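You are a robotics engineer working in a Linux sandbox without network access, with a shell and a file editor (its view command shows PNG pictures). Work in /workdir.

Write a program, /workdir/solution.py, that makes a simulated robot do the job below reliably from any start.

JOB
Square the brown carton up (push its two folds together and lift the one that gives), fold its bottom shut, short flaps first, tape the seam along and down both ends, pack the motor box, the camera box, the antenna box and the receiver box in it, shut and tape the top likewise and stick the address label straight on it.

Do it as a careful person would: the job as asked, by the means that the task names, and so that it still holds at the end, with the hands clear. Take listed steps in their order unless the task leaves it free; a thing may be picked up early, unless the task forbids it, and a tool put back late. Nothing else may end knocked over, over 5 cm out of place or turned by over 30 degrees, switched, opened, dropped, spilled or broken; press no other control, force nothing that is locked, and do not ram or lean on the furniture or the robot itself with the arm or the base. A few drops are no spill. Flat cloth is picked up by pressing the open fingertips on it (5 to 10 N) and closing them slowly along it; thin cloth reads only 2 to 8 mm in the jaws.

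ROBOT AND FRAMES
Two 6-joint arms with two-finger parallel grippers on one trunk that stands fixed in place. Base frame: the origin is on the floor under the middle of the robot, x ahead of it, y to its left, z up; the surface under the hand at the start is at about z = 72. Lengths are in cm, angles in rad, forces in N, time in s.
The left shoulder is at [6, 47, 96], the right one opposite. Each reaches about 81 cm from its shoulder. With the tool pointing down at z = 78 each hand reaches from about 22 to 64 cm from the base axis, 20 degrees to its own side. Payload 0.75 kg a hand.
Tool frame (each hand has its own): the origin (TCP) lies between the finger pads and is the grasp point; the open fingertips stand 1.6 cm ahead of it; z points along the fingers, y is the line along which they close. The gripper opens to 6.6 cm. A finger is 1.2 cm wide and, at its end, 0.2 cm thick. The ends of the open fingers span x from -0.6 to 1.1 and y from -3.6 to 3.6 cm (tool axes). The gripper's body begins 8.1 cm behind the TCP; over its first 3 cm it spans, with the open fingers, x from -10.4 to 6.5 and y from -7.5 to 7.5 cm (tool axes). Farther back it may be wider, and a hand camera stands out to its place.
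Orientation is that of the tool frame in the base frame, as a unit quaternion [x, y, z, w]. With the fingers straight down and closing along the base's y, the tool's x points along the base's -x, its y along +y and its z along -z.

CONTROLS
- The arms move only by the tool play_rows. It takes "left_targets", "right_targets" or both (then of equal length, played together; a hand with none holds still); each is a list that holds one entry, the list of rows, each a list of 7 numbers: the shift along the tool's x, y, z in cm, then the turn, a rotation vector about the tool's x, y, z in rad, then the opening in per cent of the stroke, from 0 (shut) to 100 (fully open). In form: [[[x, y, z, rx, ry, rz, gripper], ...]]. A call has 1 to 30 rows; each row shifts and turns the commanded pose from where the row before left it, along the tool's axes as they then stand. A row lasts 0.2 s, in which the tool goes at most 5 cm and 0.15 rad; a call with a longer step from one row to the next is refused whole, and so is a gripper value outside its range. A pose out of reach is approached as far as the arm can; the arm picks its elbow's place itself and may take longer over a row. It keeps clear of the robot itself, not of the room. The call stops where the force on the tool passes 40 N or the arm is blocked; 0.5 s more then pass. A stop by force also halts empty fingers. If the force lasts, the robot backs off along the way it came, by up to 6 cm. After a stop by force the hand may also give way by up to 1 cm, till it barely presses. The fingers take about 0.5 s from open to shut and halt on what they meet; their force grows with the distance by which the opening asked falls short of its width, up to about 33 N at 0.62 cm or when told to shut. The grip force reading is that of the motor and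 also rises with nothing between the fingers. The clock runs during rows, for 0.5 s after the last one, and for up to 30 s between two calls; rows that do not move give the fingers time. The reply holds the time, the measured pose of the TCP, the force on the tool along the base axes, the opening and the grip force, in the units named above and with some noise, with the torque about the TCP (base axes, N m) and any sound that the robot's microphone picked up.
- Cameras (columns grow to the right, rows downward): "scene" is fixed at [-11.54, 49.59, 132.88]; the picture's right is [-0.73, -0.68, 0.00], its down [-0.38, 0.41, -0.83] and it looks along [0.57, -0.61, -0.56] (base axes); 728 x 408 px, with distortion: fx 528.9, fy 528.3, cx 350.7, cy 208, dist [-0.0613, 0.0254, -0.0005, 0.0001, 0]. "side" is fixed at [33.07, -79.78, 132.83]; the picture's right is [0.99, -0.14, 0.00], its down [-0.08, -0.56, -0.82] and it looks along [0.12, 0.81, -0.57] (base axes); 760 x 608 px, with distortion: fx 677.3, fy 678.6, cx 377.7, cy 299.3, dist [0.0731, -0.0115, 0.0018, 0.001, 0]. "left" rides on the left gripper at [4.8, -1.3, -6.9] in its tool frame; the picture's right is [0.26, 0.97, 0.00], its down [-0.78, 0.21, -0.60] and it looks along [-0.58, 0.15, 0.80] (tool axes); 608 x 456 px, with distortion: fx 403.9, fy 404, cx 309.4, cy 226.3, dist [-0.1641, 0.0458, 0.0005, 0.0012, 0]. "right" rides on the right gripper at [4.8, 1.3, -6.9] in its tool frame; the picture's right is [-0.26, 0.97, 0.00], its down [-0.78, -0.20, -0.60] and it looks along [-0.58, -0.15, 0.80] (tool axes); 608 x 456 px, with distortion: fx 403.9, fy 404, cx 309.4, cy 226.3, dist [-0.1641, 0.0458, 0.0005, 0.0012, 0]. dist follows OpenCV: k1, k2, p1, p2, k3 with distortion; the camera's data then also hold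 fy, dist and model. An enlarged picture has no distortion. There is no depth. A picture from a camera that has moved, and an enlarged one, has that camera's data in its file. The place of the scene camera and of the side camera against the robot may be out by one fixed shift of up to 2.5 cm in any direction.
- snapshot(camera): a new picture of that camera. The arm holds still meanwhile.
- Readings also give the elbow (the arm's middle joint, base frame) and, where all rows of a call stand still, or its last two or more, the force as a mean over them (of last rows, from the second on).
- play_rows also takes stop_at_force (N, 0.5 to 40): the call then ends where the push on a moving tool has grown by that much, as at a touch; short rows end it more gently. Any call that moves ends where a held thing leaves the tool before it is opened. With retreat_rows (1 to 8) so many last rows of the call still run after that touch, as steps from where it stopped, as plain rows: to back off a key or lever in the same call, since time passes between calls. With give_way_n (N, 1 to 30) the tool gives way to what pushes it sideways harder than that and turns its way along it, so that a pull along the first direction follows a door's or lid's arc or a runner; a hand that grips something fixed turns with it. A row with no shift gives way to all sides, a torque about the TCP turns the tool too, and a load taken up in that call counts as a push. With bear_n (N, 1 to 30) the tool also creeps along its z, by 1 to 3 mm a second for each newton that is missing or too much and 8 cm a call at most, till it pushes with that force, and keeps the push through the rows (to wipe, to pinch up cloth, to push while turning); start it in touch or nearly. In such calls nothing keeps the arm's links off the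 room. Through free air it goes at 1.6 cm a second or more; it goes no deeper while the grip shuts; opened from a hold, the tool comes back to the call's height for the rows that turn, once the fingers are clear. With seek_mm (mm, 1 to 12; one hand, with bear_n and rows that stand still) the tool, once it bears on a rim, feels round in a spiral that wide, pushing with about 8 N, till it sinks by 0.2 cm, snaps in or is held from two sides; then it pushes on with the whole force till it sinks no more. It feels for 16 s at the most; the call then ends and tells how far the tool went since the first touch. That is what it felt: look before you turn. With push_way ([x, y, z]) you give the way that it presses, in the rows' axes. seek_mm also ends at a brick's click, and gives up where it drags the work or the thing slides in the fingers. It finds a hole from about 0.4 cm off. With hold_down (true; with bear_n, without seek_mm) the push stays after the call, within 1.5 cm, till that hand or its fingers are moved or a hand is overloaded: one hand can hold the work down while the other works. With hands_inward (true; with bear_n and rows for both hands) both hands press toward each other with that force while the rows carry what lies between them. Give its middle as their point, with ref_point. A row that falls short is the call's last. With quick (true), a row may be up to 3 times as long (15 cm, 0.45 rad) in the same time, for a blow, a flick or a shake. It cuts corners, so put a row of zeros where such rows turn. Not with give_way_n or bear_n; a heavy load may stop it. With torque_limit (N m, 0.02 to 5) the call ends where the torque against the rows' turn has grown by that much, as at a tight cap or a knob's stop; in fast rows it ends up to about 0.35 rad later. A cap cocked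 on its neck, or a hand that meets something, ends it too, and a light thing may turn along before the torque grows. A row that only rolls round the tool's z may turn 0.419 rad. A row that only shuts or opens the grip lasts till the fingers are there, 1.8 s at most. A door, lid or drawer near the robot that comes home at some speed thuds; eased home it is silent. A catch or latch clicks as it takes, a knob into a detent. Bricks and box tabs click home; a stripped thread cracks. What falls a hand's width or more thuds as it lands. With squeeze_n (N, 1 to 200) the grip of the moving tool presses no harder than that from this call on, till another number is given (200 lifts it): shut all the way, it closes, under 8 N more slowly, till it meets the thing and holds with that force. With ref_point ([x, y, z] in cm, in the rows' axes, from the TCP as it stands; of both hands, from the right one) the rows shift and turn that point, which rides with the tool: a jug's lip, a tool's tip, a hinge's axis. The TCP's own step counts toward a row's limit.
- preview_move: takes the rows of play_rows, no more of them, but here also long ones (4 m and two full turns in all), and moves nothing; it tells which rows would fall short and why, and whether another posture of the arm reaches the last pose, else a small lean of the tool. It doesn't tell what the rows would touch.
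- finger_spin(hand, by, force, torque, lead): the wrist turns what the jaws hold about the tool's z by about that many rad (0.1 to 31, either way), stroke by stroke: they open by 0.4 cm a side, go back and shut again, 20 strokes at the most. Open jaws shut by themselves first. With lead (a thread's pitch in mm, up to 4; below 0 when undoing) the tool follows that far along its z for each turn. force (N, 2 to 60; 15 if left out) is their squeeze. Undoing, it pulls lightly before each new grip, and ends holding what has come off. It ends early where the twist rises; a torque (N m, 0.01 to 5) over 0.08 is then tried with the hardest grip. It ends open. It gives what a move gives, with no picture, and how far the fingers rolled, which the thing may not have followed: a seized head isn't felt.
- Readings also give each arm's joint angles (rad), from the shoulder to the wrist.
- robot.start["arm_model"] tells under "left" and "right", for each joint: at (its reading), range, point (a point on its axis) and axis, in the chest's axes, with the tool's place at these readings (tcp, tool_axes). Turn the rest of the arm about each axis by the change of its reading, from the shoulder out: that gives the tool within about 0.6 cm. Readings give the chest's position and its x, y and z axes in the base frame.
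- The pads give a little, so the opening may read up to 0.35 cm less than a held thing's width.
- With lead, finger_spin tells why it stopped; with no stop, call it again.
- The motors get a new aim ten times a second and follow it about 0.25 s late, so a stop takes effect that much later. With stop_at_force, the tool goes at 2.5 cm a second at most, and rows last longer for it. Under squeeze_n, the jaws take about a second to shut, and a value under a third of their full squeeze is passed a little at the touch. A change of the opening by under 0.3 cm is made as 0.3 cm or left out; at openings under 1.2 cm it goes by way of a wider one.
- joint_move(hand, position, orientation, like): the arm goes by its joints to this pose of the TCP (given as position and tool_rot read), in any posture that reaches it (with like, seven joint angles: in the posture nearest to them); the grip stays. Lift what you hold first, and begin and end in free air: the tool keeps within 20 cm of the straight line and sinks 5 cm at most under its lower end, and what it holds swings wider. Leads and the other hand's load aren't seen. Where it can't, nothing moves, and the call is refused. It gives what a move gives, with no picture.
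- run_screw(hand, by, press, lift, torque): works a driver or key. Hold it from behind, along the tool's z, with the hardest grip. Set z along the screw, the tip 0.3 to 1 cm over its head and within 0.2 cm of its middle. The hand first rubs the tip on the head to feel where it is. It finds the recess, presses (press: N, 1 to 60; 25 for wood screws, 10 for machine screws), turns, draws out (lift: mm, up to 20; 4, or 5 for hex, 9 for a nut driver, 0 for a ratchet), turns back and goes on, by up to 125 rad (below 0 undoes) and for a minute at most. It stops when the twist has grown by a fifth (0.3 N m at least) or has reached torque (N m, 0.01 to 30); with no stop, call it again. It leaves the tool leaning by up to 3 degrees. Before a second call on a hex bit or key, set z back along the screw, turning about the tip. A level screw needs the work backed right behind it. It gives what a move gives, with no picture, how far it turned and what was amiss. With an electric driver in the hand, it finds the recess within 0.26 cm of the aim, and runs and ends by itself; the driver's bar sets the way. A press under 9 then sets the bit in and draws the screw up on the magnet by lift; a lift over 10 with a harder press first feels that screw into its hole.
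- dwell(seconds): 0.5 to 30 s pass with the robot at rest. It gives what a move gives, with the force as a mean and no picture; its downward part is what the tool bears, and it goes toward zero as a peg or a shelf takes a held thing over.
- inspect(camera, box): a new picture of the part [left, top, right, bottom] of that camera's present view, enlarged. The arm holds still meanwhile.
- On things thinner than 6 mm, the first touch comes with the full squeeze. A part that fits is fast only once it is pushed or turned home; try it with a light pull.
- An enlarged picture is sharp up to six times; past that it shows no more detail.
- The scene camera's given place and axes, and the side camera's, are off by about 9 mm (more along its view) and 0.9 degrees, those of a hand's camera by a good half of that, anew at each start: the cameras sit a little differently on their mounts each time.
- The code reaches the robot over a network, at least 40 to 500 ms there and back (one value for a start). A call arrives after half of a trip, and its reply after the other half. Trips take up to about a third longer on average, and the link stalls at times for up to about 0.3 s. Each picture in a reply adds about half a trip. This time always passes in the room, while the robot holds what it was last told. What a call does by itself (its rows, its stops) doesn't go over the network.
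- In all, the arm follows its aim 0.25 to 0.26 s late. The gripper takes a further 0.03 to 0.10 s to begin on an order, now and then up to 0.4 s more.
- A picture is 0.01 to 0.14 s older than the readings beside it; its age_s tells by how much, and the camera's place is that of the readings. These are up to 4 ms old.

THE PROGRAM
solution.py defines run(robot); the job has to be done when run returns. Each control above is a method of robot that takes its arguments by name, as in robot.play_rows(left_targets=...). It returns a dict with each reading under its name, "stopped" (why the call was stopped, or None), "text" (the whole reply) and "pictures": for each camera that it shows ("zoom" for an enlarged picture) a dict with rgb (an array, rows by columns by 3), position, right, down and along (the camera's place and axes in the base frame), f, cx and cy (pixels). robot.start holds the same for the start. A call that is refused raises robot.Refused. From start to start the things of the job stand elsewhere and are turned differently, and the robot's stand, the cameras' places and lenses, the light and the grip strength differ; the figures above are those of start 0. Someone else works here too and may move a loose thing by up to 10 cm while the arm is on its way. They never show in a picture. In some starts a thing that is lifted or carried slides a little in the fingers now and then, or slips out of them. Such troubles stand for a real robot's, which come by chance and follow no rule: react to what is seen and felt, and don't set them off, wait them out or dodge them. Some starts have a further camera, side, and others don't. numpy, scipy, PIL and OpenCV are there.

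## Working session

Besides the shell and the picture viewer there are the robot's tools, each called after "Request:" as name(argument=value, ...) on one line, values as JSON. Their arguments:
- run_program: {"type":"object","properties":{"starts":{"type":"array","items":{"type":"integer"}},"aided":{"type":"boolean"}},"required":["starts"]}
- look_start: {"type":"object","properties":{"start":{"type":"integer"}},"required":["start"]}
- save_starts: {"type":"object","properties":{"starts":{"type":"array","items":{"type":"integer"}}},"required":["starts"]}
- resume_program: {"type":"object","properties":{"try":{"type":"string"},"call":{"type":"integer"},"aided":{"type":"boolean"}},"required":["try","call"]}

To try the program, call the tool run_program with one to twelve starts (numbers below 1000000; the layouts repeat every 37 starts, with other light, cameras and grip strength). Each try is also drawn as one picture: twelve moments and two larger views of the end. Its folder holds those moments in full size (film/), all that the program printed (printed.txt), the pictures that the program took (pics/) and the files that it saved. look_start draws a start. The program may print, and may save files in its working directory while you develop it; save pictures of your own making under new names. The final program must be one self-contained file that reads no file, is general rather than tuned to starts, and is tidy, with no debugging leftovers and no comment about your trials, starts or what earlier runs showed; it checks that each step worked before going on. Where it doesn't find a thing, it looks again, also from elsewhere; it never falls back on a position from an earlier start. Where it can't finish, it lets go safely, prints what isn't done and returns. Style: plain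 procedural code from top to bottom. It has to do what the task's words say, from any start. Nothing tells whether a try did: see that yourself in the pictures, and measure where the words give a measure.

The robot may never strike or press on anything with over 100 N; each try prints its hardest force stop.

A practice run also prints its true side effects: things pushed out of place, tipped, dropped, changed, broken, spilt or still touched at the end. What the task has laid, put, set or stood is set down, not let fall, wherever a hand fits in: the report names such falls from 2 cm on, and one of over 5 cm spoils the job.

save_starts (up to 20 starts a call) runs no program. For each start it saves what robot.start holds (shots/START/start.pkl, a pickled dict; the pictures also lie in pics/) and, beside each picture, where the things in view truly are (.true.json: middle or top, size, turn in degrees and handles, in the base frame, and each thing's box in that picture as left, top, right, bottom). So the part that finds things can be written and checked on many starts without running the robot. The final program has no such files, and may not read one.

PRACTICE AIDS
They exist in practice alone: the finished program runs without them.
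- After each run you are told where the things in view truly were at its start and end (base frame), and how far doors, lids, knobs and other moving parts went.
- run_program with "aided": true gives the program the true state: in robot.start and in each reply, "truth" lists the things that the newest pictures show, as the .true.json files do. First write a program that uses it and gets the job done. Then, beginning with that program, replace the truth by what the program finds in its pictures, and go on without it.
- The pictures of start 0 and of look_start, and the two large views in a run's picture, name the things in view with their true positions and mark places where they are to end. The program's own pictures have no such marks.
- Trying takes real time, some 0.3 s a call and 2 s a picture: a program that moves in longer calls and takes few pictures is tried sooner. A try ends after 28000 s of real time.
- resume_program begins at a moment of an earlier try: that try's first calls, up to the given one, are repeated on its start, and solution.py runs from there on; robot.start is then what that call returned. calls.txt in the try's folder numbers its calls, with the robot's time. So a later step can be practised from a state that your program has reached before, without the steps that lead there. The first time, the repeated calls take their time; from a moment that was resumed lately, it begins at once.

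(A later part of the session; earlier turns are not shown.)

Request:
run_program(starts=[0,1,2,3,5,6], aided=true)

```text
start 0: the program ran to its end; ended at 136 s after 76 calls; force stops 0; side effects: none; picture: runs/106_start0/film.png
truly, at the start (base frame, cm): brown carton middle [44.3, -10.8, 72.2], turned -108.0 degrees; motor box middle [37.4, 23.9, 74.0], turned 157.0 degrees; brown carton inside top [40.1, -9.4, 79.8], turned -108.0 degrees; camera box middle [31.3, 6.9, 73.8], turned 117.0 degrees; antenna box middle [46.6, 22.0, 73.4], turned -79.0 degrees; receiver box middle [41.0, 9.2, 73.2], turned 88.0 degrees; address label middle [56.1, 13.2, 79.5], turned -66.0 degrees; label feeder middle [59.6, 14.8, 75.7], turned -66.0 degrees; brown carton left bottom flap middle [37.3, -4.9, 72.8], turned to 0.0 degrees (shut 90.0, open 0.0); brown carton back bottom flap middle [31.3, -22.4, 73.1], turned to 0.0 degrees (shut 90.0, open 0.0); brown carton front bottom flap middle [35.9, -8.1, 72.2], turned to 0.0 degrees (shut 90.0, open 0.0); brown carton back wall middle [39.8, -25.1, 73.1], turned to 178.0 degrees (shut 90.0, open 0.0); brown carton right bottom flap middle [30.6, -25.8, 72.4], turned to -0.0 degrees (shut 90.0, open 0.0); brown carton left wall middle [45.4, -7.5, 72.8], turned to 2.0 degrees (shut 90.0, open 0.0); brown carton right wall middle [38.7, -28.4, 72.4], turned to 2.0 degrees (shut 90.0, open 0.0); brown carton back top flap middle [48.2, -27.8, 73.1], turned to 0.0 degrees (shut 90.0, open 0.0)
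truly, at the end (base frame, cm): brown carton middle [44.3, -10.8, 72.2], turned -108.0 degrees; motor box middle [37.4, 23.9, 74.0], turned 157.0 degrees; brown carton inside top [40.1, -9.4, 79.8], turned -108.0 degrees; camera box middle [31.3, 6.9, 73.8], turned 117.0 degrees; antenna box middle [46.6, 22.0, 73.4], turned -79.0 degrees; receiver box middle [41.0, 9.2, 73.2], turned 88.0 degrees; address label middle [56.1, 13.2, 79.5], turned -66.0 degrees; red tape gun middle [50.2, -49.9, 74.9], turned -6.0 degrees; power lead middle [40.0, -69.2, 72.3]; power lead middle [46.8, -69.2, 72.3]; power lead middle [33.2, -69.2, 72.3]; brown carton right top flap middle [46.8, -31.0, 72.4], turned to -0.0 degrees (shut 90.0, open 0.0); brown carton right wall middle [38.7, -28.4, 72.4], turned to 2.0 degrees (shut 90.0, open 0.0); brown carton back top flap middle [48.2, -27.8, 73.1], turned to 0.0 degrees (shut 90.0, open 0.0); brown carton back wall middle [39.8, -25.1, 73.1], turned to 178.0 degrees (shut 90.0, open 0.0); brown carton right bottom flap middle [30.6, -25.8, 72.4], turned to -0.0 degrees (shut 90.0, open 0.0)
truly, parts that move: brown carton left bottom flap turns from 90 (shut) to 0 (open) degrees: 0 at the start, 0 to 0 on the way, 0 at the end; brown carton back bottom flap turns from 90 (shut) to 0 (open) degrees: 0 at the start, 0 to 0 on the way, 0 at the end; brown carton front bottom flap turns from 90 (shut) to 0 (open) degrees: 0 at the start, 0 to 0 on the way, 0 at the end; brown carton back wall turns from 90 (shut) to 0 (open) degrees: 178 at the start, 178 to 178 on the way, 178 at the end; brown carton right bottom flap turns from 90 (shut) to 0 (open) degrees: -0 at the start, -0 to -0 on the way, -0 at the end; brown carton left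 wall turns from 90 (shut) to 0 (open) degrees: 2 at the start, 2 to 2 on the way, 2 at the end; brown carton right wall turns from 90 (shut) to 0 (open) degrees: 2 at the start, 2 to 2 on the way, 2 at the end; brown carton back top flap turns from 90 (shut) to 0 (open) degrees: 0 at the start, 0 to 0 on the way, 0 at the end
END gun t 136.1 calls 76 real 155

start 1: the program ran to its end; ended at 141 s after 78 calls; force stops 0; side effects: none; picture: runs/106_start1/film.png
truly, at the start (base frame, cm): brown carton middle [46.5, -6.5, 72.2], turned -90.0 degrees; motor box middle [34.1, 19.4, 74.0], turned 47.0 degrees; brown carton inside top [42.0, -6.5, 79.8], turned -90.0 degrees; camera box middle [34.8, 11.1, 73.8], turned 24.0 degrees; antenna box middle [46.1, 22.4, 73.4], turned 35.0 degrees; receiver box middle [49.9, 8.8, 73.2], turned -102.0 degrees; address label middle [56.8, 22.0, 79.5], turned -90.0 degrees; brown carton front bottom flap middle [37.6, -6.5, 72.2], turned to 0.0 degrees (shut 90.0, open 0.0); brown carton left bottom flap middle [38.0, -3.0, 72.8], turned to 0.0 degrees (shut 90.0, open 0.0); brown carton back bottom flap middle [37.6, -21.5, 73.1], turned to 0.0 degrees (shut 90.0, open 0.0); brown carton left wall middle [46.5, -3.0, 72.8], turned to 2.0 degrees (shut 90.0, open 0.0); brown carton right bottom flap middle [38.0, -25.0, 72.4], turned to -0.0 degrees (shut 90.0, open 0.0); brown carton back wall middle [46.5, -21.5, 73.1], turned to 178.0 degrees (shut 90.0, open 0.0); brown carton right wall middle [46.5, -25.0, 72.4], turned to 2.0 degrees (shut 90.0, open 0.0); brown carton left top flap middle [55.0, -3.0, 72.8], turned to 0.0 degrees (shut 90.0, open 0.0); brown carton front top flap middle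 [55.4, -6.5, 72.2], turned to 0.0 degrees (shut 90.0, open 0.0)
truly, at the end (base frame, cm): brown carton middle [46.5, -6.5, 72.2], turned -90.0 degrees; motor box middle [34.1, 19.4, 74.0], turned 47.0 degrees; brown carton inside top [42.0, -6.5, 79.8], turned -90.0 degrees; camera box middle [34.8, 11.1, 73.8], turned 24.0 degrees; antenna box middle [46.1, 22.4, 73.4], turned 35.0 degrees; receiver box middle [49.9, 8.8, 73.2], turned -102.0 degrees; address label middle [56.8, 22.0, 79.5], turned -90.0 degrees; red tape gun middle [49.4, -47.6, 74.9], turned 5.0 degrees; power lead middle [40.0, -69.2, 72.3]; power lead middle [46.8, -69.2, 72.3]; power lead middle [33.2, -69.2, 72.3]; brown carton right bottom flap middle [38.0, -25.0, 72.4], turned to -0.0 degrees (shut 90.0, open 0.0); brown carton right wall middle [46.5, -25.0, 72.4], turned to 2.0 degrees (shut 90.0, open 0.0); brown carton back bottom flap middle [37.6, -21.5, 73.1], turned to 0.0 degrees (shut 90.0, open 0.0); brown carton back wall middle [46.5, -21.5, 73.1], turned to 178.0 degrees (shut 90.0, open 0.0); power plug middle [41.7, -79.5, 72.6], turned -88.0 degrees
truly, parts that move: brown carton front bottom flap turns from 90 (shut) to 0 (open) degrees: 0 at the start, 0 to 0 on the way, 0 at the end; brown carton left bottom flap turns from 90 (shut) to 0 (open) degrees: 0 at the start, 0 to 0 on the way, 0 at the end; brown carton back bottom flap turns from 90 (shut) to 0 (open) degrees: 0 at the start, 0 to 0 on the way, 0 at the end; brown carton left wall turns from 90 (shut) to 0 (open) degrees: 2 at the start, 2 to 2 on the way, 2 at the end; brown carton right bottom flap turns from 90 (shut) to 0 (open) degrees: -0 at the start, -0 to -0 on the way, -0 at the end; brown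 carton back wall turns from 90 (shut) to 0 (open) degrees: 178 at the start, 178 to 178 on the way, 178 at the end; brown carton right wall turns from 90 (shut) to 0 (open) degrees: 2 at the start, 2 to 2 on the way, 2 at the end; brown carton left top flap turns from 90 (shut) to 0 (open) degrees: 0 at the start, 0 to 0 on the way, 0 at the end
END gun t 140.6 calls 78 real 153

start 2: the program ran to its end; ended at 139 s after 77 calls; force stops 0; side effects: none; picture: runs/106_start2/film.png
truly, at the start (base frame, cm): brown carton middle [41.5, -11.5, 72.2], turned -90.0 degrees; motor box middle [30.5, 19.5, 74.0], turned -86.0 degrees; brown carton inside top [37.0, -11.5, 79.8], turned -90.0 degrees; camera box middle [28.0, 12.7, 73.8], turned 6.0 degrees; antenna box middle [42.2, 23.3, 73.4], turned 20.0 degrees; receiver box middle [47.1, 4.9, 73.2], turned 104.0 degrees; address label middle [51.8, 17.0, 79.5], turned -90.0 degrees; brown carton left wall middle [41.5, -8.0, 72.8], turned to 2.0 degrees (shut 90.0, open 0.0); brown carton left bottom flap middle [33.0, -8.0, 72.8], turned to 0.0 degrees (shut 90.0, open 0.0); brown carton front bottom flap middle [32.6, -11.5, 72.2], turned to 0.0 degrees (shut 90.0, open 0.0); brown carton left top flap middle [50.0, -8.0, 72.8], turned to 0.0 degrees (shut 90.0, open 0.0); brown carton front top flap middle [50.4, -11.5, 72.2], turned to 0.0 degrees (shut 90.0, open 0.0); label feeder middle [55.6, 17.0, 75.7], turned -90.0 degrees; brown carton back wall middle [41.5, -26.5, 73.1], turned to 178.0 degrees (shut 90.0, open 0.0); brown carton back bottom flap middle [32.6, -26.5, 73.1], turned to 0.0 degrees (shut 90.0, open 0.0); brown carton back top flap middle [50.4, -26.5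, 73.1], turned to 0.0 degrees (shut 90.0, open 0.0)
truly, at the end (base frame, cm): brown carton middle [41.5, -11.5, 72.2], turned -90.0 degrees; motor box middle [30.5, 19.5, 74.0], turned -86.0 degrees; brown carton inside top [37.0, -11.5, 79.8], turned -90.0 degrees; camera box middle [28.0, 12.7, 73.8], turned 6.0 degrees; antenna box middle [42.2, 23.3, 73.4], turned 20.0 degrees; receiver box middle [47.1, 4.9, 73.2], turned 104.0 degrees; address label middle [51.8, 17.0, 79.5], turned -90.0 degrees; red tape gun middle [43.9, -52.6, 74.9], turned 5.0 degrees; power lead middle [35.0, -74.2, 72.3]; power lead middle [41.8, -74.2, 72.3]; power lead middle [28.2, -74.2, 72.3]; brown carton right bottom flap middle [33.0, -30.0, 72.4], turned to -0.0 degrees (shut 90.0, open 0.0); brown carton back bottom flap middle [32.6, -26.5, 73.1], turned to 0.0 degrees (shut 90.0, open 0.0); brown carton back wall middle [41.5, -26.5, 73.1], turned to 178.0 degrees (shut 90.0, open 0.0); power plug middle [36.7, -84.5, 72.6], turned -88.0 degrees; power plug middle [33.3, -84.5, 72.6], turned -91.0 degrees
truly, parts that move: brown carton left wall turns from 90 (shut) to 0 (open) degrees: 2 at the start, 2 to 2 on the way, 2 at the end; brown carton left bottom flap turns from 90 (shut) to 0 (open) degrees: 0 at the start, 0 to 0 on the way, 0 at the end; brown carton front bottom flap turns from 90 (shut) to 0 (open) degrees: 0 at the start, 0 to 0 on the way, 0 at the end; brown carton left top flap turns from 90 (shut) to 0 (open) degrees: 0 at the start, 0 to 0 on the way, 0 at the end; brown carton front top flap turns from 90 (shut) to 0 (open) degrees: 0 at the start, 0 to 0 on the way, 0 at the end; brown carton back wall turns from 90 (shut) to 0 (open) degrees: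 178 at the start, 178 to 178 on the way, 178 at the end; brown carton back bottom flap turns from 90 (shut) to 0 (open) degrees: 0 at the start, 0 to 0 on the way, 0 at the end; brown carton back top flap turns from 90 (shut) to 0 (open) degrees: 0 at the start, 0 to 0 on the way, 0 at the end
END gun t 139.1 calls 77 real 135

start 3: the program ran to its end; ended at 127 s after 77 calls; force stops 0; side effects: none; picture: runs/106_start3/film.png
truly, at the start (base frame, cm): brown carton middle [35.5, -13.5, 72.2], turned -95.0 degrees; motor box middle [30.8, 10.7, 74.0], turned 15.0 degrees; brown carton inside top [31.1, -13.1, 79.8], turned -95.0 degrees; camera box middle [51.9, 1.7, 73.8], turned -99.0 degrees; antenna box middle [41.3, 14.1, 73.4], turned 163.0 degrees; receiver box middle [42.1, 3.7, 73.2], turned 32.0 degrees; address label middle [53.4, 19.4, 79.5], turned -91.0 degrees; label feeder middle [57.2, 19.3, 75.7], turned -91.0 degrees; brown carton left wall middle [35.8, -10.0, 72.8], turned to 2.0 degrees (shut 90.0, open 0.0); brown carton left bottom flap middle [27.4, -9.2, 72.8], turned to 0.0 degrees (shut 90.0, open 0.0); brown carton front bottom flap middle [26.7, -12.7, 72.2], turned to 0.0 degrees (shut 90.0, open 0.0); brown carton back wall middle [34.2, -28.4, 73.1], turned to 178.0 degrees (shut 90.0, open 0.0); brown carton back bottom flap middle [25.4, -27.6, 73.1], turned to 0.0 degrees (shut 90.0, open 0.0); brown carton left top flap middle [44.3, -10.7, 72.8], turned to 0.0 degrees (shut 90.0, open 0.0); brown carton front top flap middle [44.4, -14.2, 72.2], turned to 0.0 degrees (shut 90.0, open 0.0); brown carton back top flap middle [43.1, -29.2, 73.1], turned to 0.0 degrees (shut 90.0, open 0.0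)
truly, at the end (base frame, cm): brown carton middle [35.5, -13.5, 72.2], turned -95.0 degrees; motor box middle [30.8, 10.7, 74.0], turned 15.0 degrees; brown carton inside top [31.1, -13.1, 79.8], turned -95.0 degrees; camera box middle [51.9, 1.7, 73.8], turned -99.0 degrees; antenna box middle [41.3, 14.1, 73.4], turned 163.0 degrees; receiver box middle [42.1, 3.7, 73.2], turned 32.0 degrees; address label middle [53.4, 19.4, 79.5], turned -91.0 degrees; red tape gun middle [41.6, -54.1, 74.9], turned 19.0 degrees; power lead middle [35.0, -74.2, 72.3]; power lead middle [28.2, -74.2, 72.3]; power lead middle [41.8, -74.2, 72.3]; power plug middle [33.3, -84.5, 72.6], turned -91.0 degrees; power plug middle [36.7, -84.5, 72.6], turned -88.0 degrees; power plug middle [29.9, -84.5, 72.6], turned -88.0 degrees; power plug middle [40.1, -84.5, 72.6], turned -91.0 degrees; brown carton right top flap middle [42.4, -32.6, 72.4], turned to -0.0 degrees (shut 90.0, open 0.0)
truly, parts that move: brown carton left wall turns from 90 (shut) to 0 (open) degrees: 2 at the start, 2 to 2 on the way, 2 at the end; brown carton left bottom flap turns from 90 (shut) to 0 (open) degrees: 0 at the start, 0 to 0 on the way, 0 at the end; brown carton front bottom flap turns from 90 (shut) to 0 (open) degrees: 0 at the start, 0 to 0 on the way, 0 at the end; brown carton back wall turns from 90 (shut) to 0 (open) degrees: 178 at the start, 178 to 178 on the way, 178 at the end; brown carton back bottom flap turns from 90 (shut) to 0 (open) degrees: 0 at the start, 0 to 0 on the way, 0 at the end; brown carton left top flap turns from 90 (shut) to 0 (open) degrees: 0 at the start, 0 to 0 on the way, 0 at the end; brown carton front top flap turns from 90 (shut) to 0 (open) degrees: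 0 at the start, 0 to 0 on the way, 0 at the end; brown carton back top flap turns from 90 (shut) to 0 (open) degrees: 0 at the start, 0 to 0 on the way, 0 at the end
END gun t 126.4 calls 77 real 133

start 5: the program ran to its end; ended at 160 s after 76 calls; force stops 0; side effects: none; picture: runs/106_start5/film.png
truly, at the start (base frame, cm): motor box middle [30.5, 15.8, 74.0], turned 39.0 degrees; brown carton inside top [45.1, -13.2, 79.8], turned -109.0 degrees; camera box middle [29.2, -1.0, 73.8], turned 134.0 degrees; antenna box middle [36.1, 7.7, 73.4], turned 168.0 degrees; receiver box middle [49.4, 8.2, 73.2], turned -25.0 degrees; address label middle [60.1, 8.6, 79.5], turned -108.0 degrees; brown carton back bottom flap middle [35.9, -25.9, 73.1], turned to 0.0 degrees (shut 90.0, open 0.0); brown carton back wall middle [44.3, -28.8, 73.1], turned to 178.0 degrees (shut 90.0, open 0.0); brown carton right bottom flap middle [35.2, -29.3, 72.4], turned to -0.0 degrees (shut 90.0, open 0.0); brown carton front bottom flap middle [40.9, -11.7, 72.2], turned to 0.0 degrees (shut 90.0, open 0.0); brown carton left bottom flap middle [42.4, -8.5, 72.8], turned to 0.0 degrees (shut 90.0, open 0.0); brown carton back top flap middle [52.7, -31.8, 73.1], turned to 0.0 degrees (shut 90.0, open 0.0); brown carton left wall middle [50.5, -11.4, 72.8], turned to 2.0 degrees (shut 90.0, open 0.0); brown carton front top flap middle [57.7, -17.6, 72.2], turned to 0.0 degrees (shut 90.0, open 0.0); brown carton left top flap middle [58.5, -14.2, 72.8], turned to 0.0 degrees (shut 90.0, open 0.0); carton leaflet middle [76.5, -29.9, 85.3], turned -91.0 degrees
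truly, at the end (base frame, cm): brown carton middle [49.3, -14.7, 72.2], turned -109.0 degrees; motor box middle [30.5, 15.8, 74.0], turned 39.0 degrees; brown carton inside top [45.1, -13.2, 79.8], turned -109.0 degrees; camera box middle [29.2, -1.0, 73.8], turned 134.0 degrees; antenna box middle [36.1, 7.7, 73.4], turned 168.0 degrees; receiver box middle [49.4, 8.2, 73.2], turned -25.0 degrees; address label middle [60.1, 8.6, 79.5], turned -108.0 degrees; red tape gun middle [49.0, -60.7, 74.9], turned -12.0 degrees; power lead middle [41.8, -79.2, 72.3]; power lead middle [35.0, -79.2, 72.3]; power lead middle [28.2, -79.2, 72.3]; power plug middle [40.1, -89.5, 72.6], turned -91.0 degrees; power plug middle [43.5, -89.5, 72.6], turned -88.0 degrees; power plug middle [36.7, -89.5, 72.6], turned -88.0 degrees; power plug middle [33.3, -89.5, 72.6], turned -91.0 degrees; power plug middle [29.9, -89.5, 72.6], turned -88.0 degrees
truly, parts that move: brown carton back bottom flap turns from 90 (shut) to 0 (open) degrees: 0 at the start, 0 to 0 on the way, 0 at the end; brown carton back wall turns from 90 (shut) to 0 (open) degrees: 178 at the start, 178 to 178 on the way, 178 at the end; brown carton right bottom flap turns from 90 (shut) to 0 (open) degrees: -0 at the start, -0 to -0 on the way, -0 at the end; brown carton front bottom flap turns from 90 (shut) to 0 (open) degrees: 0 at the start, 0 to 0 on the way, 0 at the end; brown carton left bottom flap turns from 90 (shut) to 0 (open) degrees: 0 at the start, 0 to 0 on the way, 0 at the end; brown carton back top flap turns from 90 (shut) to 0 (open) degrees: 0 at the start, 0 to 0 on the way, 0 at the end; brown carton left wall turns from 90 (shut) to 0 (open) degrees: 2 at the start, 2 to 2 on the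 way, 2 at the end; brown carton front top flap turns from 90 (shut) to 0 (open) degrees: 0 at the start, 0 to 0 on the way, 0 at the end
END gun t 159.0 calls 76 real 161

start 6: the program ran to its end; ended at 129 s after 76 calls; force stops 0; side effects: none; picture: runs/106_start6/film.png
truly, at the start (base frame, cm): brown carton middle [40.4, -7.2, 72.2], turned -54.0 degrees; motor box middle [33.6, 22.9, 74.0], turned -8.0 degrees; brown carton inside top [36.8, -9.8, 79.8], turned -54.0 degrees; camera box middle [36.2, 12.9, 73.8], turned 126.0 degrees; antenna box middle [47.3, 23.4, 73.4], turned -162.0 degrees; receiver box middle [51.4, 13.0, 73.2], turned -38.0 degrees; address label middle [61.7, 19.1, 79.5], turned -112.0 degrees; brown carton left bottom flap middle [31.5, -9.3, 72.8], turned to 0.0 degrees (shut 90.0, open 0.0); brown carton front bottom flap middle [33.2, -12.4, 72.2], turned to 0.0 degrees (shut 90.0, open 0.0); brown carton left wall middle [38.4, -4.3, 72.8], turned to 2.0 degrees (shut 90.0, open 0.0); brown carton back bottom flap middle [42.0, -24.5, 73.1], turned to 0.0 degrees (shut 90.0, open 0.0); brown carton back wall middle [49.2, -19.3, 73.1], turned to 178.0 degrees (shut 90.0, open 0.0); brown carton left top flap middle [45.2, 0.6, 72.8], turned to 0.0 degrees (shut 90.0, open 0.0); brown carton front top flap middle [47.6, -2.0, 72.2], turned to 0.0 degrees (shut 90.0, open 0.0); brown carton right bottom flap middle [44.4, -27.1, 72.4], turned to -0.0 degrees (shut 90.0, open 0.0); brown carton right wall middle [51.3, -22.2, 72.4], turned to 2.0 degrees (shut 90.0, open 0.0)
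truly, at the end (base frame, cm): brown carton middle [40.4, -7.2, 72.2], turned -54.0 degrees; motor box middle [33.6, 22.9, 74.0], turned -8.0 degrees; brown carton inside top [36.8, -9.8, 79.8], turned -54.0 degrees; camera box middle [36.2, 12.9, 73.8], turned 126.0 degrees; antenna box middle [47.3, 23.4, 73.4], turned -162.0 degrees; receiver box middle [51.4, 13.0, 73.2], turned -38.0 degrees; address label middle [61.7, 19.1, 79.5], turned -112.0 degrees; red tape gun middle [48.0, -42.8, 74.9], turned 7.0 degrees; brown carton right bottom flap middle [44.4, -27.1, 72.4], turned to -0.0 degrees (shut 90.0, open 0.0); brown carton back bottom flap middle [42.0, -24.5, 73.1], turned to 0.0 degrees (shut 90.0, open 0.0); power lead middle [40.0, -69.2, 72.3]; power lead middle [33.2, -69.2, 72.3]; power lead middle [46.8, -69.2, 72.3]; brown carton back wall middle [49.2, -19.3, 73.1], turned to 178.0 degrees (shut 90.0, open 0.0); brown carton front bottom flap middle [33.2, -12.4, 72.2], turned to 0.0 degrees (shut 90.0, open 0.0); power plug middle [41.7, -79.5, 72.6], turned -88.0 degrees
truly, parts that move: brown carton left bottom flap turns from 90 (shut) to 0 (open) degrees: 0 at the start, 0 to 0 on the way, 0 at the end; brown carton front bottom flap turns from 90 (shut) to 0 (open) degrees: 0 at the start, 0 to 0 on the way, 0 at the end; brown carton left wall turns from 90 (shut) to 0 (open) degrees: 2 at the start, 2 to 2 on the way, 2 at the end; brown carton back bottom flap turns from 90 (shut) to 0 (open) degrees: 0 at the start, 0 to 0 on the way, 0 at the end; brown carton back wall turns from 90 (shut) to 0 (open) degrees: 178 at the start, 178 to 178 on the way, 178 at the end; brown carton left top flap turns from 90 (shut) to 0 (open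) degrees: 0 at the start, 0 to 0 on the way, 0 at the end; brown carton front top flap turns from 90 (shut) to 0 (open) degrees: 0 at the start, 0 to 0 on the way, 0 at the end; brown carton right bottom flap turns from 90 (shut) to 0 (open) degrees: -0 at the start, -0 to -0 on the way, -0 at the end
END gun t 129.0 calls 76 real 152
```

```bash
cd /workdir; cat src/8_flaps.py src/7_turn.py src/9c_job.py; cat dev/gv.py
```

```text
# ---------------------------------------------------------------- the flaps

def flap_axes(outward, angle):
    """The way along a flap from its hinge and the normal of its outer face."""
    return Z * cos(angle) - outward * sin(angle), outward * cos(angle) + Z * sin(angle)


def spring(stiffness, angle, lever):
    """The force with which a flap that is folded for the first time pushes back."""
    return stiffness * np.radians(0.425 * abs(angle) + 5.4) / lever


def short_flap_stage(middle, u, angle, off=0.0, rise=0.0):
    """Each hand's inner finger on a short flap; past the level, the outer finger closes on the wall and pinches the fold."""
    v, stage = np.cross(Z, u), {}
    opening = OPEN if angle <= 90 else np.clip(4.8 * sin(angle) - 0.3 * cos(angle) + np.interp(angle, (100, 125), (1.6, 0.3)), 1.2, OPEN)
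    force = spring(50, angle, 4.8) if angle > -5 and not off else 0
    for hand in HANDS:
        along, normal = flap_axes(SIDE[hand] * u, angle)
        tip = middle + SIDE[hand] * (11.2 + opening / 2) * u + 3.5 * v + (5.25 + rise) * Z + 4.8 * along + (0.3 + off) * normal
        stage[hand] = at(tip, frame(v * sin(25) - Z * cos(25), -u), opening, -force * (normal if angle < 90 else Z * sin(angle)))
    return stage


def fold_short_flaps(middle, u):
    """Fold both short flaps right in, so that they spring back to about level."""
    stage = partial(short_flap_stage, middle, u)
    reach(stage(-20, 2, 2))
    move(stage(-20, 1))
    settle(*HANDS)
    move(*[stage(angle) for angle in range(-17, 169, 5)], *[{hand: at(*target[:2], 0, NONE) for hand, target in stage(175).items()}] * 4)
    move(*[{hand: at(opening=4.6, push=NONE) for hand in HANDS}] * 3)
    move(stage(100, 1), stage(60, 3), stage(60, 3, 8), speed=1.5)
    set_carton(left=95, right=95)


def long_flap_point(top, outward, angle, off=0.0):
    """Where a fingertip bears on a long flap, and the force that folds it there; `top` is a point of the seam."""
    along, normal = flap_axes(outward, angle)
    lever = np.interp(angle, (55, 90), (5.8, 4.8))
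    start = min(JOB["carton"]["far" if outward[0] > 0 else "near"], 0)
    moment = np.interp(angle, (start - 5, start / 2 + 10, 90), (0, 22, 33)) * (off <= 0)
    if angle < 0:
        return top + (7.95 + off) * outward + LONG_FLAP * along - 1.8 * Z, -moment / (LONG_FLAP * cos(angle) - 1) * outward
    return top + 7.65 * outward + lever * along + (0.3 + off) * normal, -moment / lever * normal


def far_flap_target(top, u, angle, off=0.0):
    """The right hand's shut fingertips on the far flap; they end nearly upright, so that they grip the card."""
    v, lean = np.cross(Z, u), np.interp(angle, (40, 90), (26, 12))
    tip, push = long_flap_point(top, v, angle, off)
    return at(tip, frame(-u * sin(lean) - 0.1 * v - Z * cos(lean), -u), 0, push)


def near_flap_target(top, u, angle, opening, aside=0.0, push=NONE):
    """The left hand astride the near flap; `aside` is how far the middle of the hand stands toward the seam."""
    v = np.cross(Z, u)
    return at(long_flap_point(top, -v, angle, -0.3)[0] + aside * v, frame(u - Z, -v), opening, push)


def lift_off(hand, by):
    tip = aim(hand)[0]
    move({hand: at(tip + 0.5 * Z, push=NONE)}, {hand: at(tip + by)}, speed=2)


def fold_long_flaps(top, u):
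    """Fold each long flap down while the other hand holds the carton against the push; they spring back about half way."""
    v, near, far = np.cross(Z, u), JOB["carton"]["near"], min(JOB["carton"]["far"], 0) - 5
    left, right = top - 3 * u, top + u
    hold, start = near_flap_target(left, u, near, OPEN), far_flap_target(right, u, far, 2)
    reach({"left": at(*above(*hold[:2], 8), OPEN), "right": at(*above(start[0] + 3 * Z, start[1], 4), 0)})
    move({"left": hold, "right": start}, speed=1.5)
    settle(*HANDS, within=0.3)
    targets = [(k, far_flap_target(right, u, far * k)) for k in np.linspace(1, 0, 11)]
    move(*[{"right": target, "left": near_flap_target(left, u, near * k, OPEN * max(0, 1.25 * k - 0.25), 0, -target[3])} for k, target in targets])
    targets = [far_flap_target(right, u, angle) for angle in range(0, 91, 5)]
    move(*[{"right": target, "left": at(push=-(target[3] @ v) * v)} for target in targets])
    move({"right": at(push=-14 * Z)}, *[{"left": near_flap_target(left, u, 0, OPEN * k, 3 * k)} for k in (0.3, 0.6, 1)])
    pushes = [(angle, long_flap_point(left, -v, angle)[1]) for angle in range(0, 91, 5)]
    move(*[{"left": near_flap_target(left - u, u, angle, OPEN, 3.1 + 0.2 * sin(angle), push), "right": at(push=-14 * Z - 0.8 * (push @ v) * v)}
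           for angle, push in pushes], speed=2)
    move({"left": at(push=-15 * Z)})
    lift_off("right", 8 * Z + 5 * u)
    lift_off("left", 8 * Z)
    set_carton(near=50, far=50)


def fold_flaps():
    """Fold the short flaps and then the long ones, till the pictures show all four folded."""
    for _ in range(5):
        middle, u = centre_carton(*FLAPS)
        near, right, far, left = (JOB["carton"][flap] for flap in FLAPS)
        if min(near, far) > 35:
            return
        if min(left, right) < 60 and max(near, far) < 20:
            fold_short_flaps(middle, u)
        else:
            fold_long_flaps(middle + 5.5 * Z, u)
    raise Trouble("the flaps do not stay folded")


def hold_flaps(top, u):
    """Press both long flaps down near the left end, with one of the left hand's fingers on each."""
    tool, point = frame(u - Z, -np.cross(Z, u)), top - 8 * u
    reach({"left": at(point + 9 * Z, tool, OPEN)})
    go("left", point + 5 * Z)
    settle("left")
    move({"left": at(point + 3 * Z, push=-3 * Z)}, *[{"left": at(point + 0.2 * Z, opening=5, push=-16 * Z)}] * 2, speed=0.7)
    set_carton(near=90, far=90)
    if not -1.3 < (pose("left")[0] - top)[2] < 1.2:
        raise Trouble("the long flaps do not lie flat")
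# ---------------------------------------------------------------- turning the carton

def choose_bench():
    """The place of the table where the standing carton and both hands have the most room."""
    u, options = -Y, []
    swept = np.vstack([(15.5 * CIRCLE + Z * z) @ frame(u, Z).T + 17 * Z for z in (-11.6, -6, 0, 6, 11.6)] + [14 * CIRCLE + Z * z for z in (1, 7)])
    for foot in (vec(x, y, TABLE) for x in np.arange(37, 42) for y in range(-17, -7)):
        rooms = [clearance(hand, [clamp_pose(hand, foot + rise * Z, u, roll, 0, back) for back in (0, 2.5)], OPEN, ("carton",))
                 for hand in HANDS for rise, roll in ((12.6, 90), (9.1, 75), (9, 255))]
        options.append((min(gap(foot + swept, ("table", "carton")), *rooms, 2.2) - 0.1 * abs(foot[0] - 39.5) - 0.05 * abs(foot[1] + 10), foot))
    JOB["bench"] = max(options, key=lambda option: option[0])[1]


def clamp(point, yaw, roll, tilt, back=0.0, force=0.0):
    u = heading(yaw)
    return {hand: at(*clamp_pose(hand, point, u, roll, tilt, back), push=-SIDE[hand] * force * u) for hand in HANDS}


def roll_carton(start, end, height, openings, force):
    """Clamp the carton between the hands, roll it over at a height and set it down; start and end are (point, yaw, roll, tilt)."""
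    def part_way(k, z):
        point, *angles = (a + (b - a) * k for a, b in zip(start, end))
        return vec(*point[:2], z), *angles

    reach({hand: at(tip + 5 * Z, tool, openings[hand]) for hand, (tip, tool, _, _) in clamp(*start, 3).items()})
    move(clamp(*start, 2))
    settle(*HANDS)
    move(clamp(*start, 0.2), *[clamp(*start, 0.2, force)] * 3, speed=0.6)
    lifted = [clamp(*part_way(k, height), 0.2, force) for k in np.linspace(0, 1, int(abs(end[2] - start[2]) / 10) + 2)]
    move(*lifted, clamp(*part_way(1, end[0][2] + 1.2), 0.2, force), speed=1.5, swing=0.09)
    move(*[clamp(*end, 0.2, force)] * 2, *[clamp(*end, 0.2)] * 2, clamp(*end, 1.5), speed=0.6)
    move(clamp(*end, 3), clamp(end[0] + 5 * Z, *end[1:], 3.5))


def stand_up():
    """Stand the carton on the bench with its bottom flaps up."""
    middle, _ = carton_frame(JOB["carton"])
    bench = JOB["bench"]
    roll_carton((middle + 0.8 * Z, JOB["carton"]["yaw"], 0, 10), (bench + vec(0.8, 0, 12.6), -90, 90, 0), 89, dict(left=0, right=OPEN), 5)
    set_carton(x=bench[0], y=bench[1], yaw=-90, lying=False, shear=90)


def corner_hold(hand, point, yaw, skew, tilt, back, force, lead):
    """A hand astride one of two opposite upright edges; `yaw` is the seam's way to the left and `skew`, 1 or -1, picks the diagonal."""
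    s, corner, bisector = SIDE[hand], turn(Z, yaw) @ vec(LENGTH, skew * BREADTH, 0) / 2, yaw + 45 * skew
    facing = (bisector + 95) / 2
    inward = s * heading(facing)
    tip = point - s * (corner - 2 * heading(2 * bisector - facing)) - (0.4 + back) * inward
    return at(tip, frame(inward * cos(tilt) - Z * sin(tilt), np.cross(Z, inward)), 4, s * force * turn(Z, -lead) @ unit(corner))


def twist_carton(by, force):
    """Slide the standing carton to the bench while turning it by as much of an angle as one hold allows."""
    middle, yaw, bench = carton_frame(JOB["carton"])[0], JOB["carton"]["yaw"], JOB["bench"]
    holds = []
    for skew in (1, -1):
        diagonal = 102 + wrap(yaw + 34.6 * skew - 102, 180)
        if 44 < diagonal < 160:
            holds.append((np.clip(by, 48 - diagonal, 158 - diagonal), diagonal - 34.6 * skew, skew))
    step, start, skew = min(holds, key=lambda hold: abs(by - hold[0]))
    shares = np.linspace(0, 1, 12)

    def hold(hand, tilts, k, back=0.0, force=0.0, rise=0.0):
        point = middle + (3 + rise) * Z + k * (bench - middle) * (1, 1, 0)
        return corner_hold(hand, point, start + k * step, skew, np.interp(k, (0, 1), tilts), back, force, np.clip(k * step, -12, 12))

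    def merit(hand, tilts):
        poses = [hold(hand, tilts, *place)[:2] for place in [(0, 4, 0, 5), (0, 3), *zip(shares), (1, 3), (1, 4, 0, 5)]]
        if clearance(hand, poses, 4, ("carton",)) < 0.5:
            return -9
        return min(0.25, *[ease(hand, inverse(hand, *target)) for target in poses]) - 0.001 * abs(tilts[0] - tilts[1]) - 0.001 * tilts[0]

    tilts = {hand: max(itertools.product((30, 40, 50, 60), repeat=2), key=partial(merit, hand)) for hand in HANDS}

    def stage(*place):
        return {hand: hold(hand, tilts[hand], *place) for hand in HANDS}

    reach(stage(0, 4, 0, 5))
    move(stage(0, 2.5))
    settle(*HANDS, within=0.3)
    move(stage(0), *[stage(0, 0, force)] * 2, speed=0.7)
    move(*[stage(k, 0, force) for k in shares], speed=1.4)
    move(stage(1)); twlog('eased', start + step)
    move(stage(1, 3), speed=1.4)
    move(stage(1, 4, 0, 5))
    set_carton(x=bench[0], y=bench[1], yaw=yaw + step)


def centre_carton(*free):
    """Look at the standing carton, and bring it to the bench with u to the right if it is not there; returns its middle and u."""
    for _ in range(7):
        middle, u = locate_carton(*free)
        off = wrap(-90 - JOB["carton"]["yaw"] - 30) + 30
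        bench, force = JOB["bench"], 9 if JOB["carton"]["under"] else 5
        if abs(off) < 7 and norm((middle - bench)[:2]) < 1.8:
            return middle, u
        twist_carton(off, force)
    raise Trouble("the carton does not turn into place")


def swap_ends():
    """Name the carton's ends the other way round, so that centring it turns it half round."""
    carton = JOB["carton"]
    set_carton(yaw=carton["yaw"] - 180, **{flap: carton[other] for flap, other in zip(FLAPS, FLAPS[2:] + FLAPS[:2])})


def turn_over():
    """Turn the carton from its taped bottom up to its open top up."""
    middle, _ = centre_carton()
    bench = JOB["bench"]
    roll_carton((middle - 3.5 * Z, JOB["carton"]["yaw"], 75, 0), (bench + 9 * Z, -90, 255, 0), 92, dict(left=OPEN, right=OPEN), 7)
    set_carton(x=bench[0], y=bench[1], yaw=-90, **{**UNFOLDED, "under": 90})




# ---------------------------------------------------------------- the job

def back_off(hand):
    """Take a hand a little way out of where it is, by the first straight move that is in reach."""
    tip, tool = aim(hand)
    for way in (unit(Z - tool[:, 2]), Z, -tool[:, 2], unit(shoulder(hand) + 20 * Z - tip)):
        if straight(hand, ARM[hand]["q"], [(tip, tool, 0, NONE), (tip + 10 * way, tool, 0, NONE)], [6]):
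            return go(hand, tip + 10 * way, speed=1.5)


def note_loss(hand):
    """Where a thing has left a hand, expect it below that hand."""
    name, tip = ARM[hand]["holds"][0], pose(hand)[0]
    if name in BOXES:
        JOB[name] = vec(*tip[:2], DECK if tip[0] < DECK_FRONT else TABLE), 0
    ARM[hand].update(load=None, holds=None, point=NONE)


def let_go():
    """Take the pressure off, back both hands away and put down what they hold."""
    for hand in HANDS:
        if ARM[hand]["holds"] and width(hand) < 1.5:
            note_loss(hand)
    loose = {hand: at(opening=min(width(hand) + 2, OPEN) if ARM[hand]["load"] is None else None, push=NONE) for hand in HANDS}
    move(loose, loose, loose)
    for hand in HANDS:
        back_off(hand)
    for hand in HANDS:
        if ARM[hand]["holds"] == ("gun",):
            lay_gun_down()
        elif ARM[hand]["holds"]:
            put_on_deck(hand)


def attempt(step, *args):
    """Do a step; where it goes wrong, get the hands clear and begin it again."""
    for tries_left in (3, 2, 1, 0):
        try:
            return step(*args)
        except (Trouble, LINK["robot"].Refused) as trouble:
            print(f"{step.__name__.replace('_', ' ')}: {trouble}")
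            if step is not let_go:
                attempt(let_go)
            if not tries_left:
                raise Trouble(trouble) from None


def make_room():
    attempt(look_round)
    JOB["gun home"] = JOB["gun"]
    while names := [name for name in BOXES if JOB[name][0][2] == TABLE]:
        attempt(park_box, max(names, key=lambda name: best_grasp(name, JOB[name])[0]))


def put_carton_up():
    attempt(open_up)
    attempt(square_up)
    choose_bench()
    attempt(stand_up)


def tape_seam():
    attempt(tape_half)
    swap_ends()
    attempt(tape_half)


def pack_boxes():
    attempt(turn_over)
    for name in PACKING:
        attempt(pack_box, name)


def run(robot):
    connect(robot)
    shut = partial(attempt, fold_flaps)
    steps = [("finding the things", make_room), ("squaring the carton up", put_carton_up), ("folding its bottom shut", shut),
             ("taping the bottom", tape_seam), ("packing the boxes", pack_boxes), ("shutting the top", shut),
             ("taping the top", tape_seam), ("sticking the label on", partial(attempt, stick_label))]
    try:
        while steps:
            steps[0][1]()
            del steps[0]
        attempt(travel, {hand: (REST, OPEN) for hand in HANDS})
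    except Trouble as trouble:
        print(f"Stopped, because {trouble}. Not done: {', '.join(name for name, _ in steps) or 'going to rest'}.")
#!/usr/bin/env python3
"gv.py RUN.. : views of the hanging gun"
from vw import *
ims=[]
for r in sys.argv[1:]:
  for run in glob.glob('/workdir/runs/'+r+'*'):
    k=0
    for f in sorted(glob.glob(run+'/view_*.pkl')):
        d=pickle.load(open(f,'rb'))
        if d['ARM']['right'].get('holds')==('gun',) and d['hand']=='right' and k<int(os.environ.get('N',3)):
            k+=1; v=load(f); ARM.update(v['ARM']); im=v['rgb'].copy(); tip,tool=forward('right',v['q']['right']+ARM['right']['offset'])
            t=v['truth']['red tape gun']
            o,ax=hung_gun(-11,0)
            for c,sh in gun_layers(tip+tool@o,tool@ax):
                for p in sh: outline(im,v,p)
            cv2.putText(im,'%s %d w%.2f'%(run[-9:],v['n'],v['w']['right']),(4,22),0,0.8,(255,255,0),2); ims.append(im)
            print(run[-9:],v['n'],'centre',((np.array(t['centre'])-tip)@tool).round(1),'handle',((np.array(t['handles'][0])-tip)@tool).round(1),'red tape gun' in v['fresh'])
sheet(ims,4,400)
```

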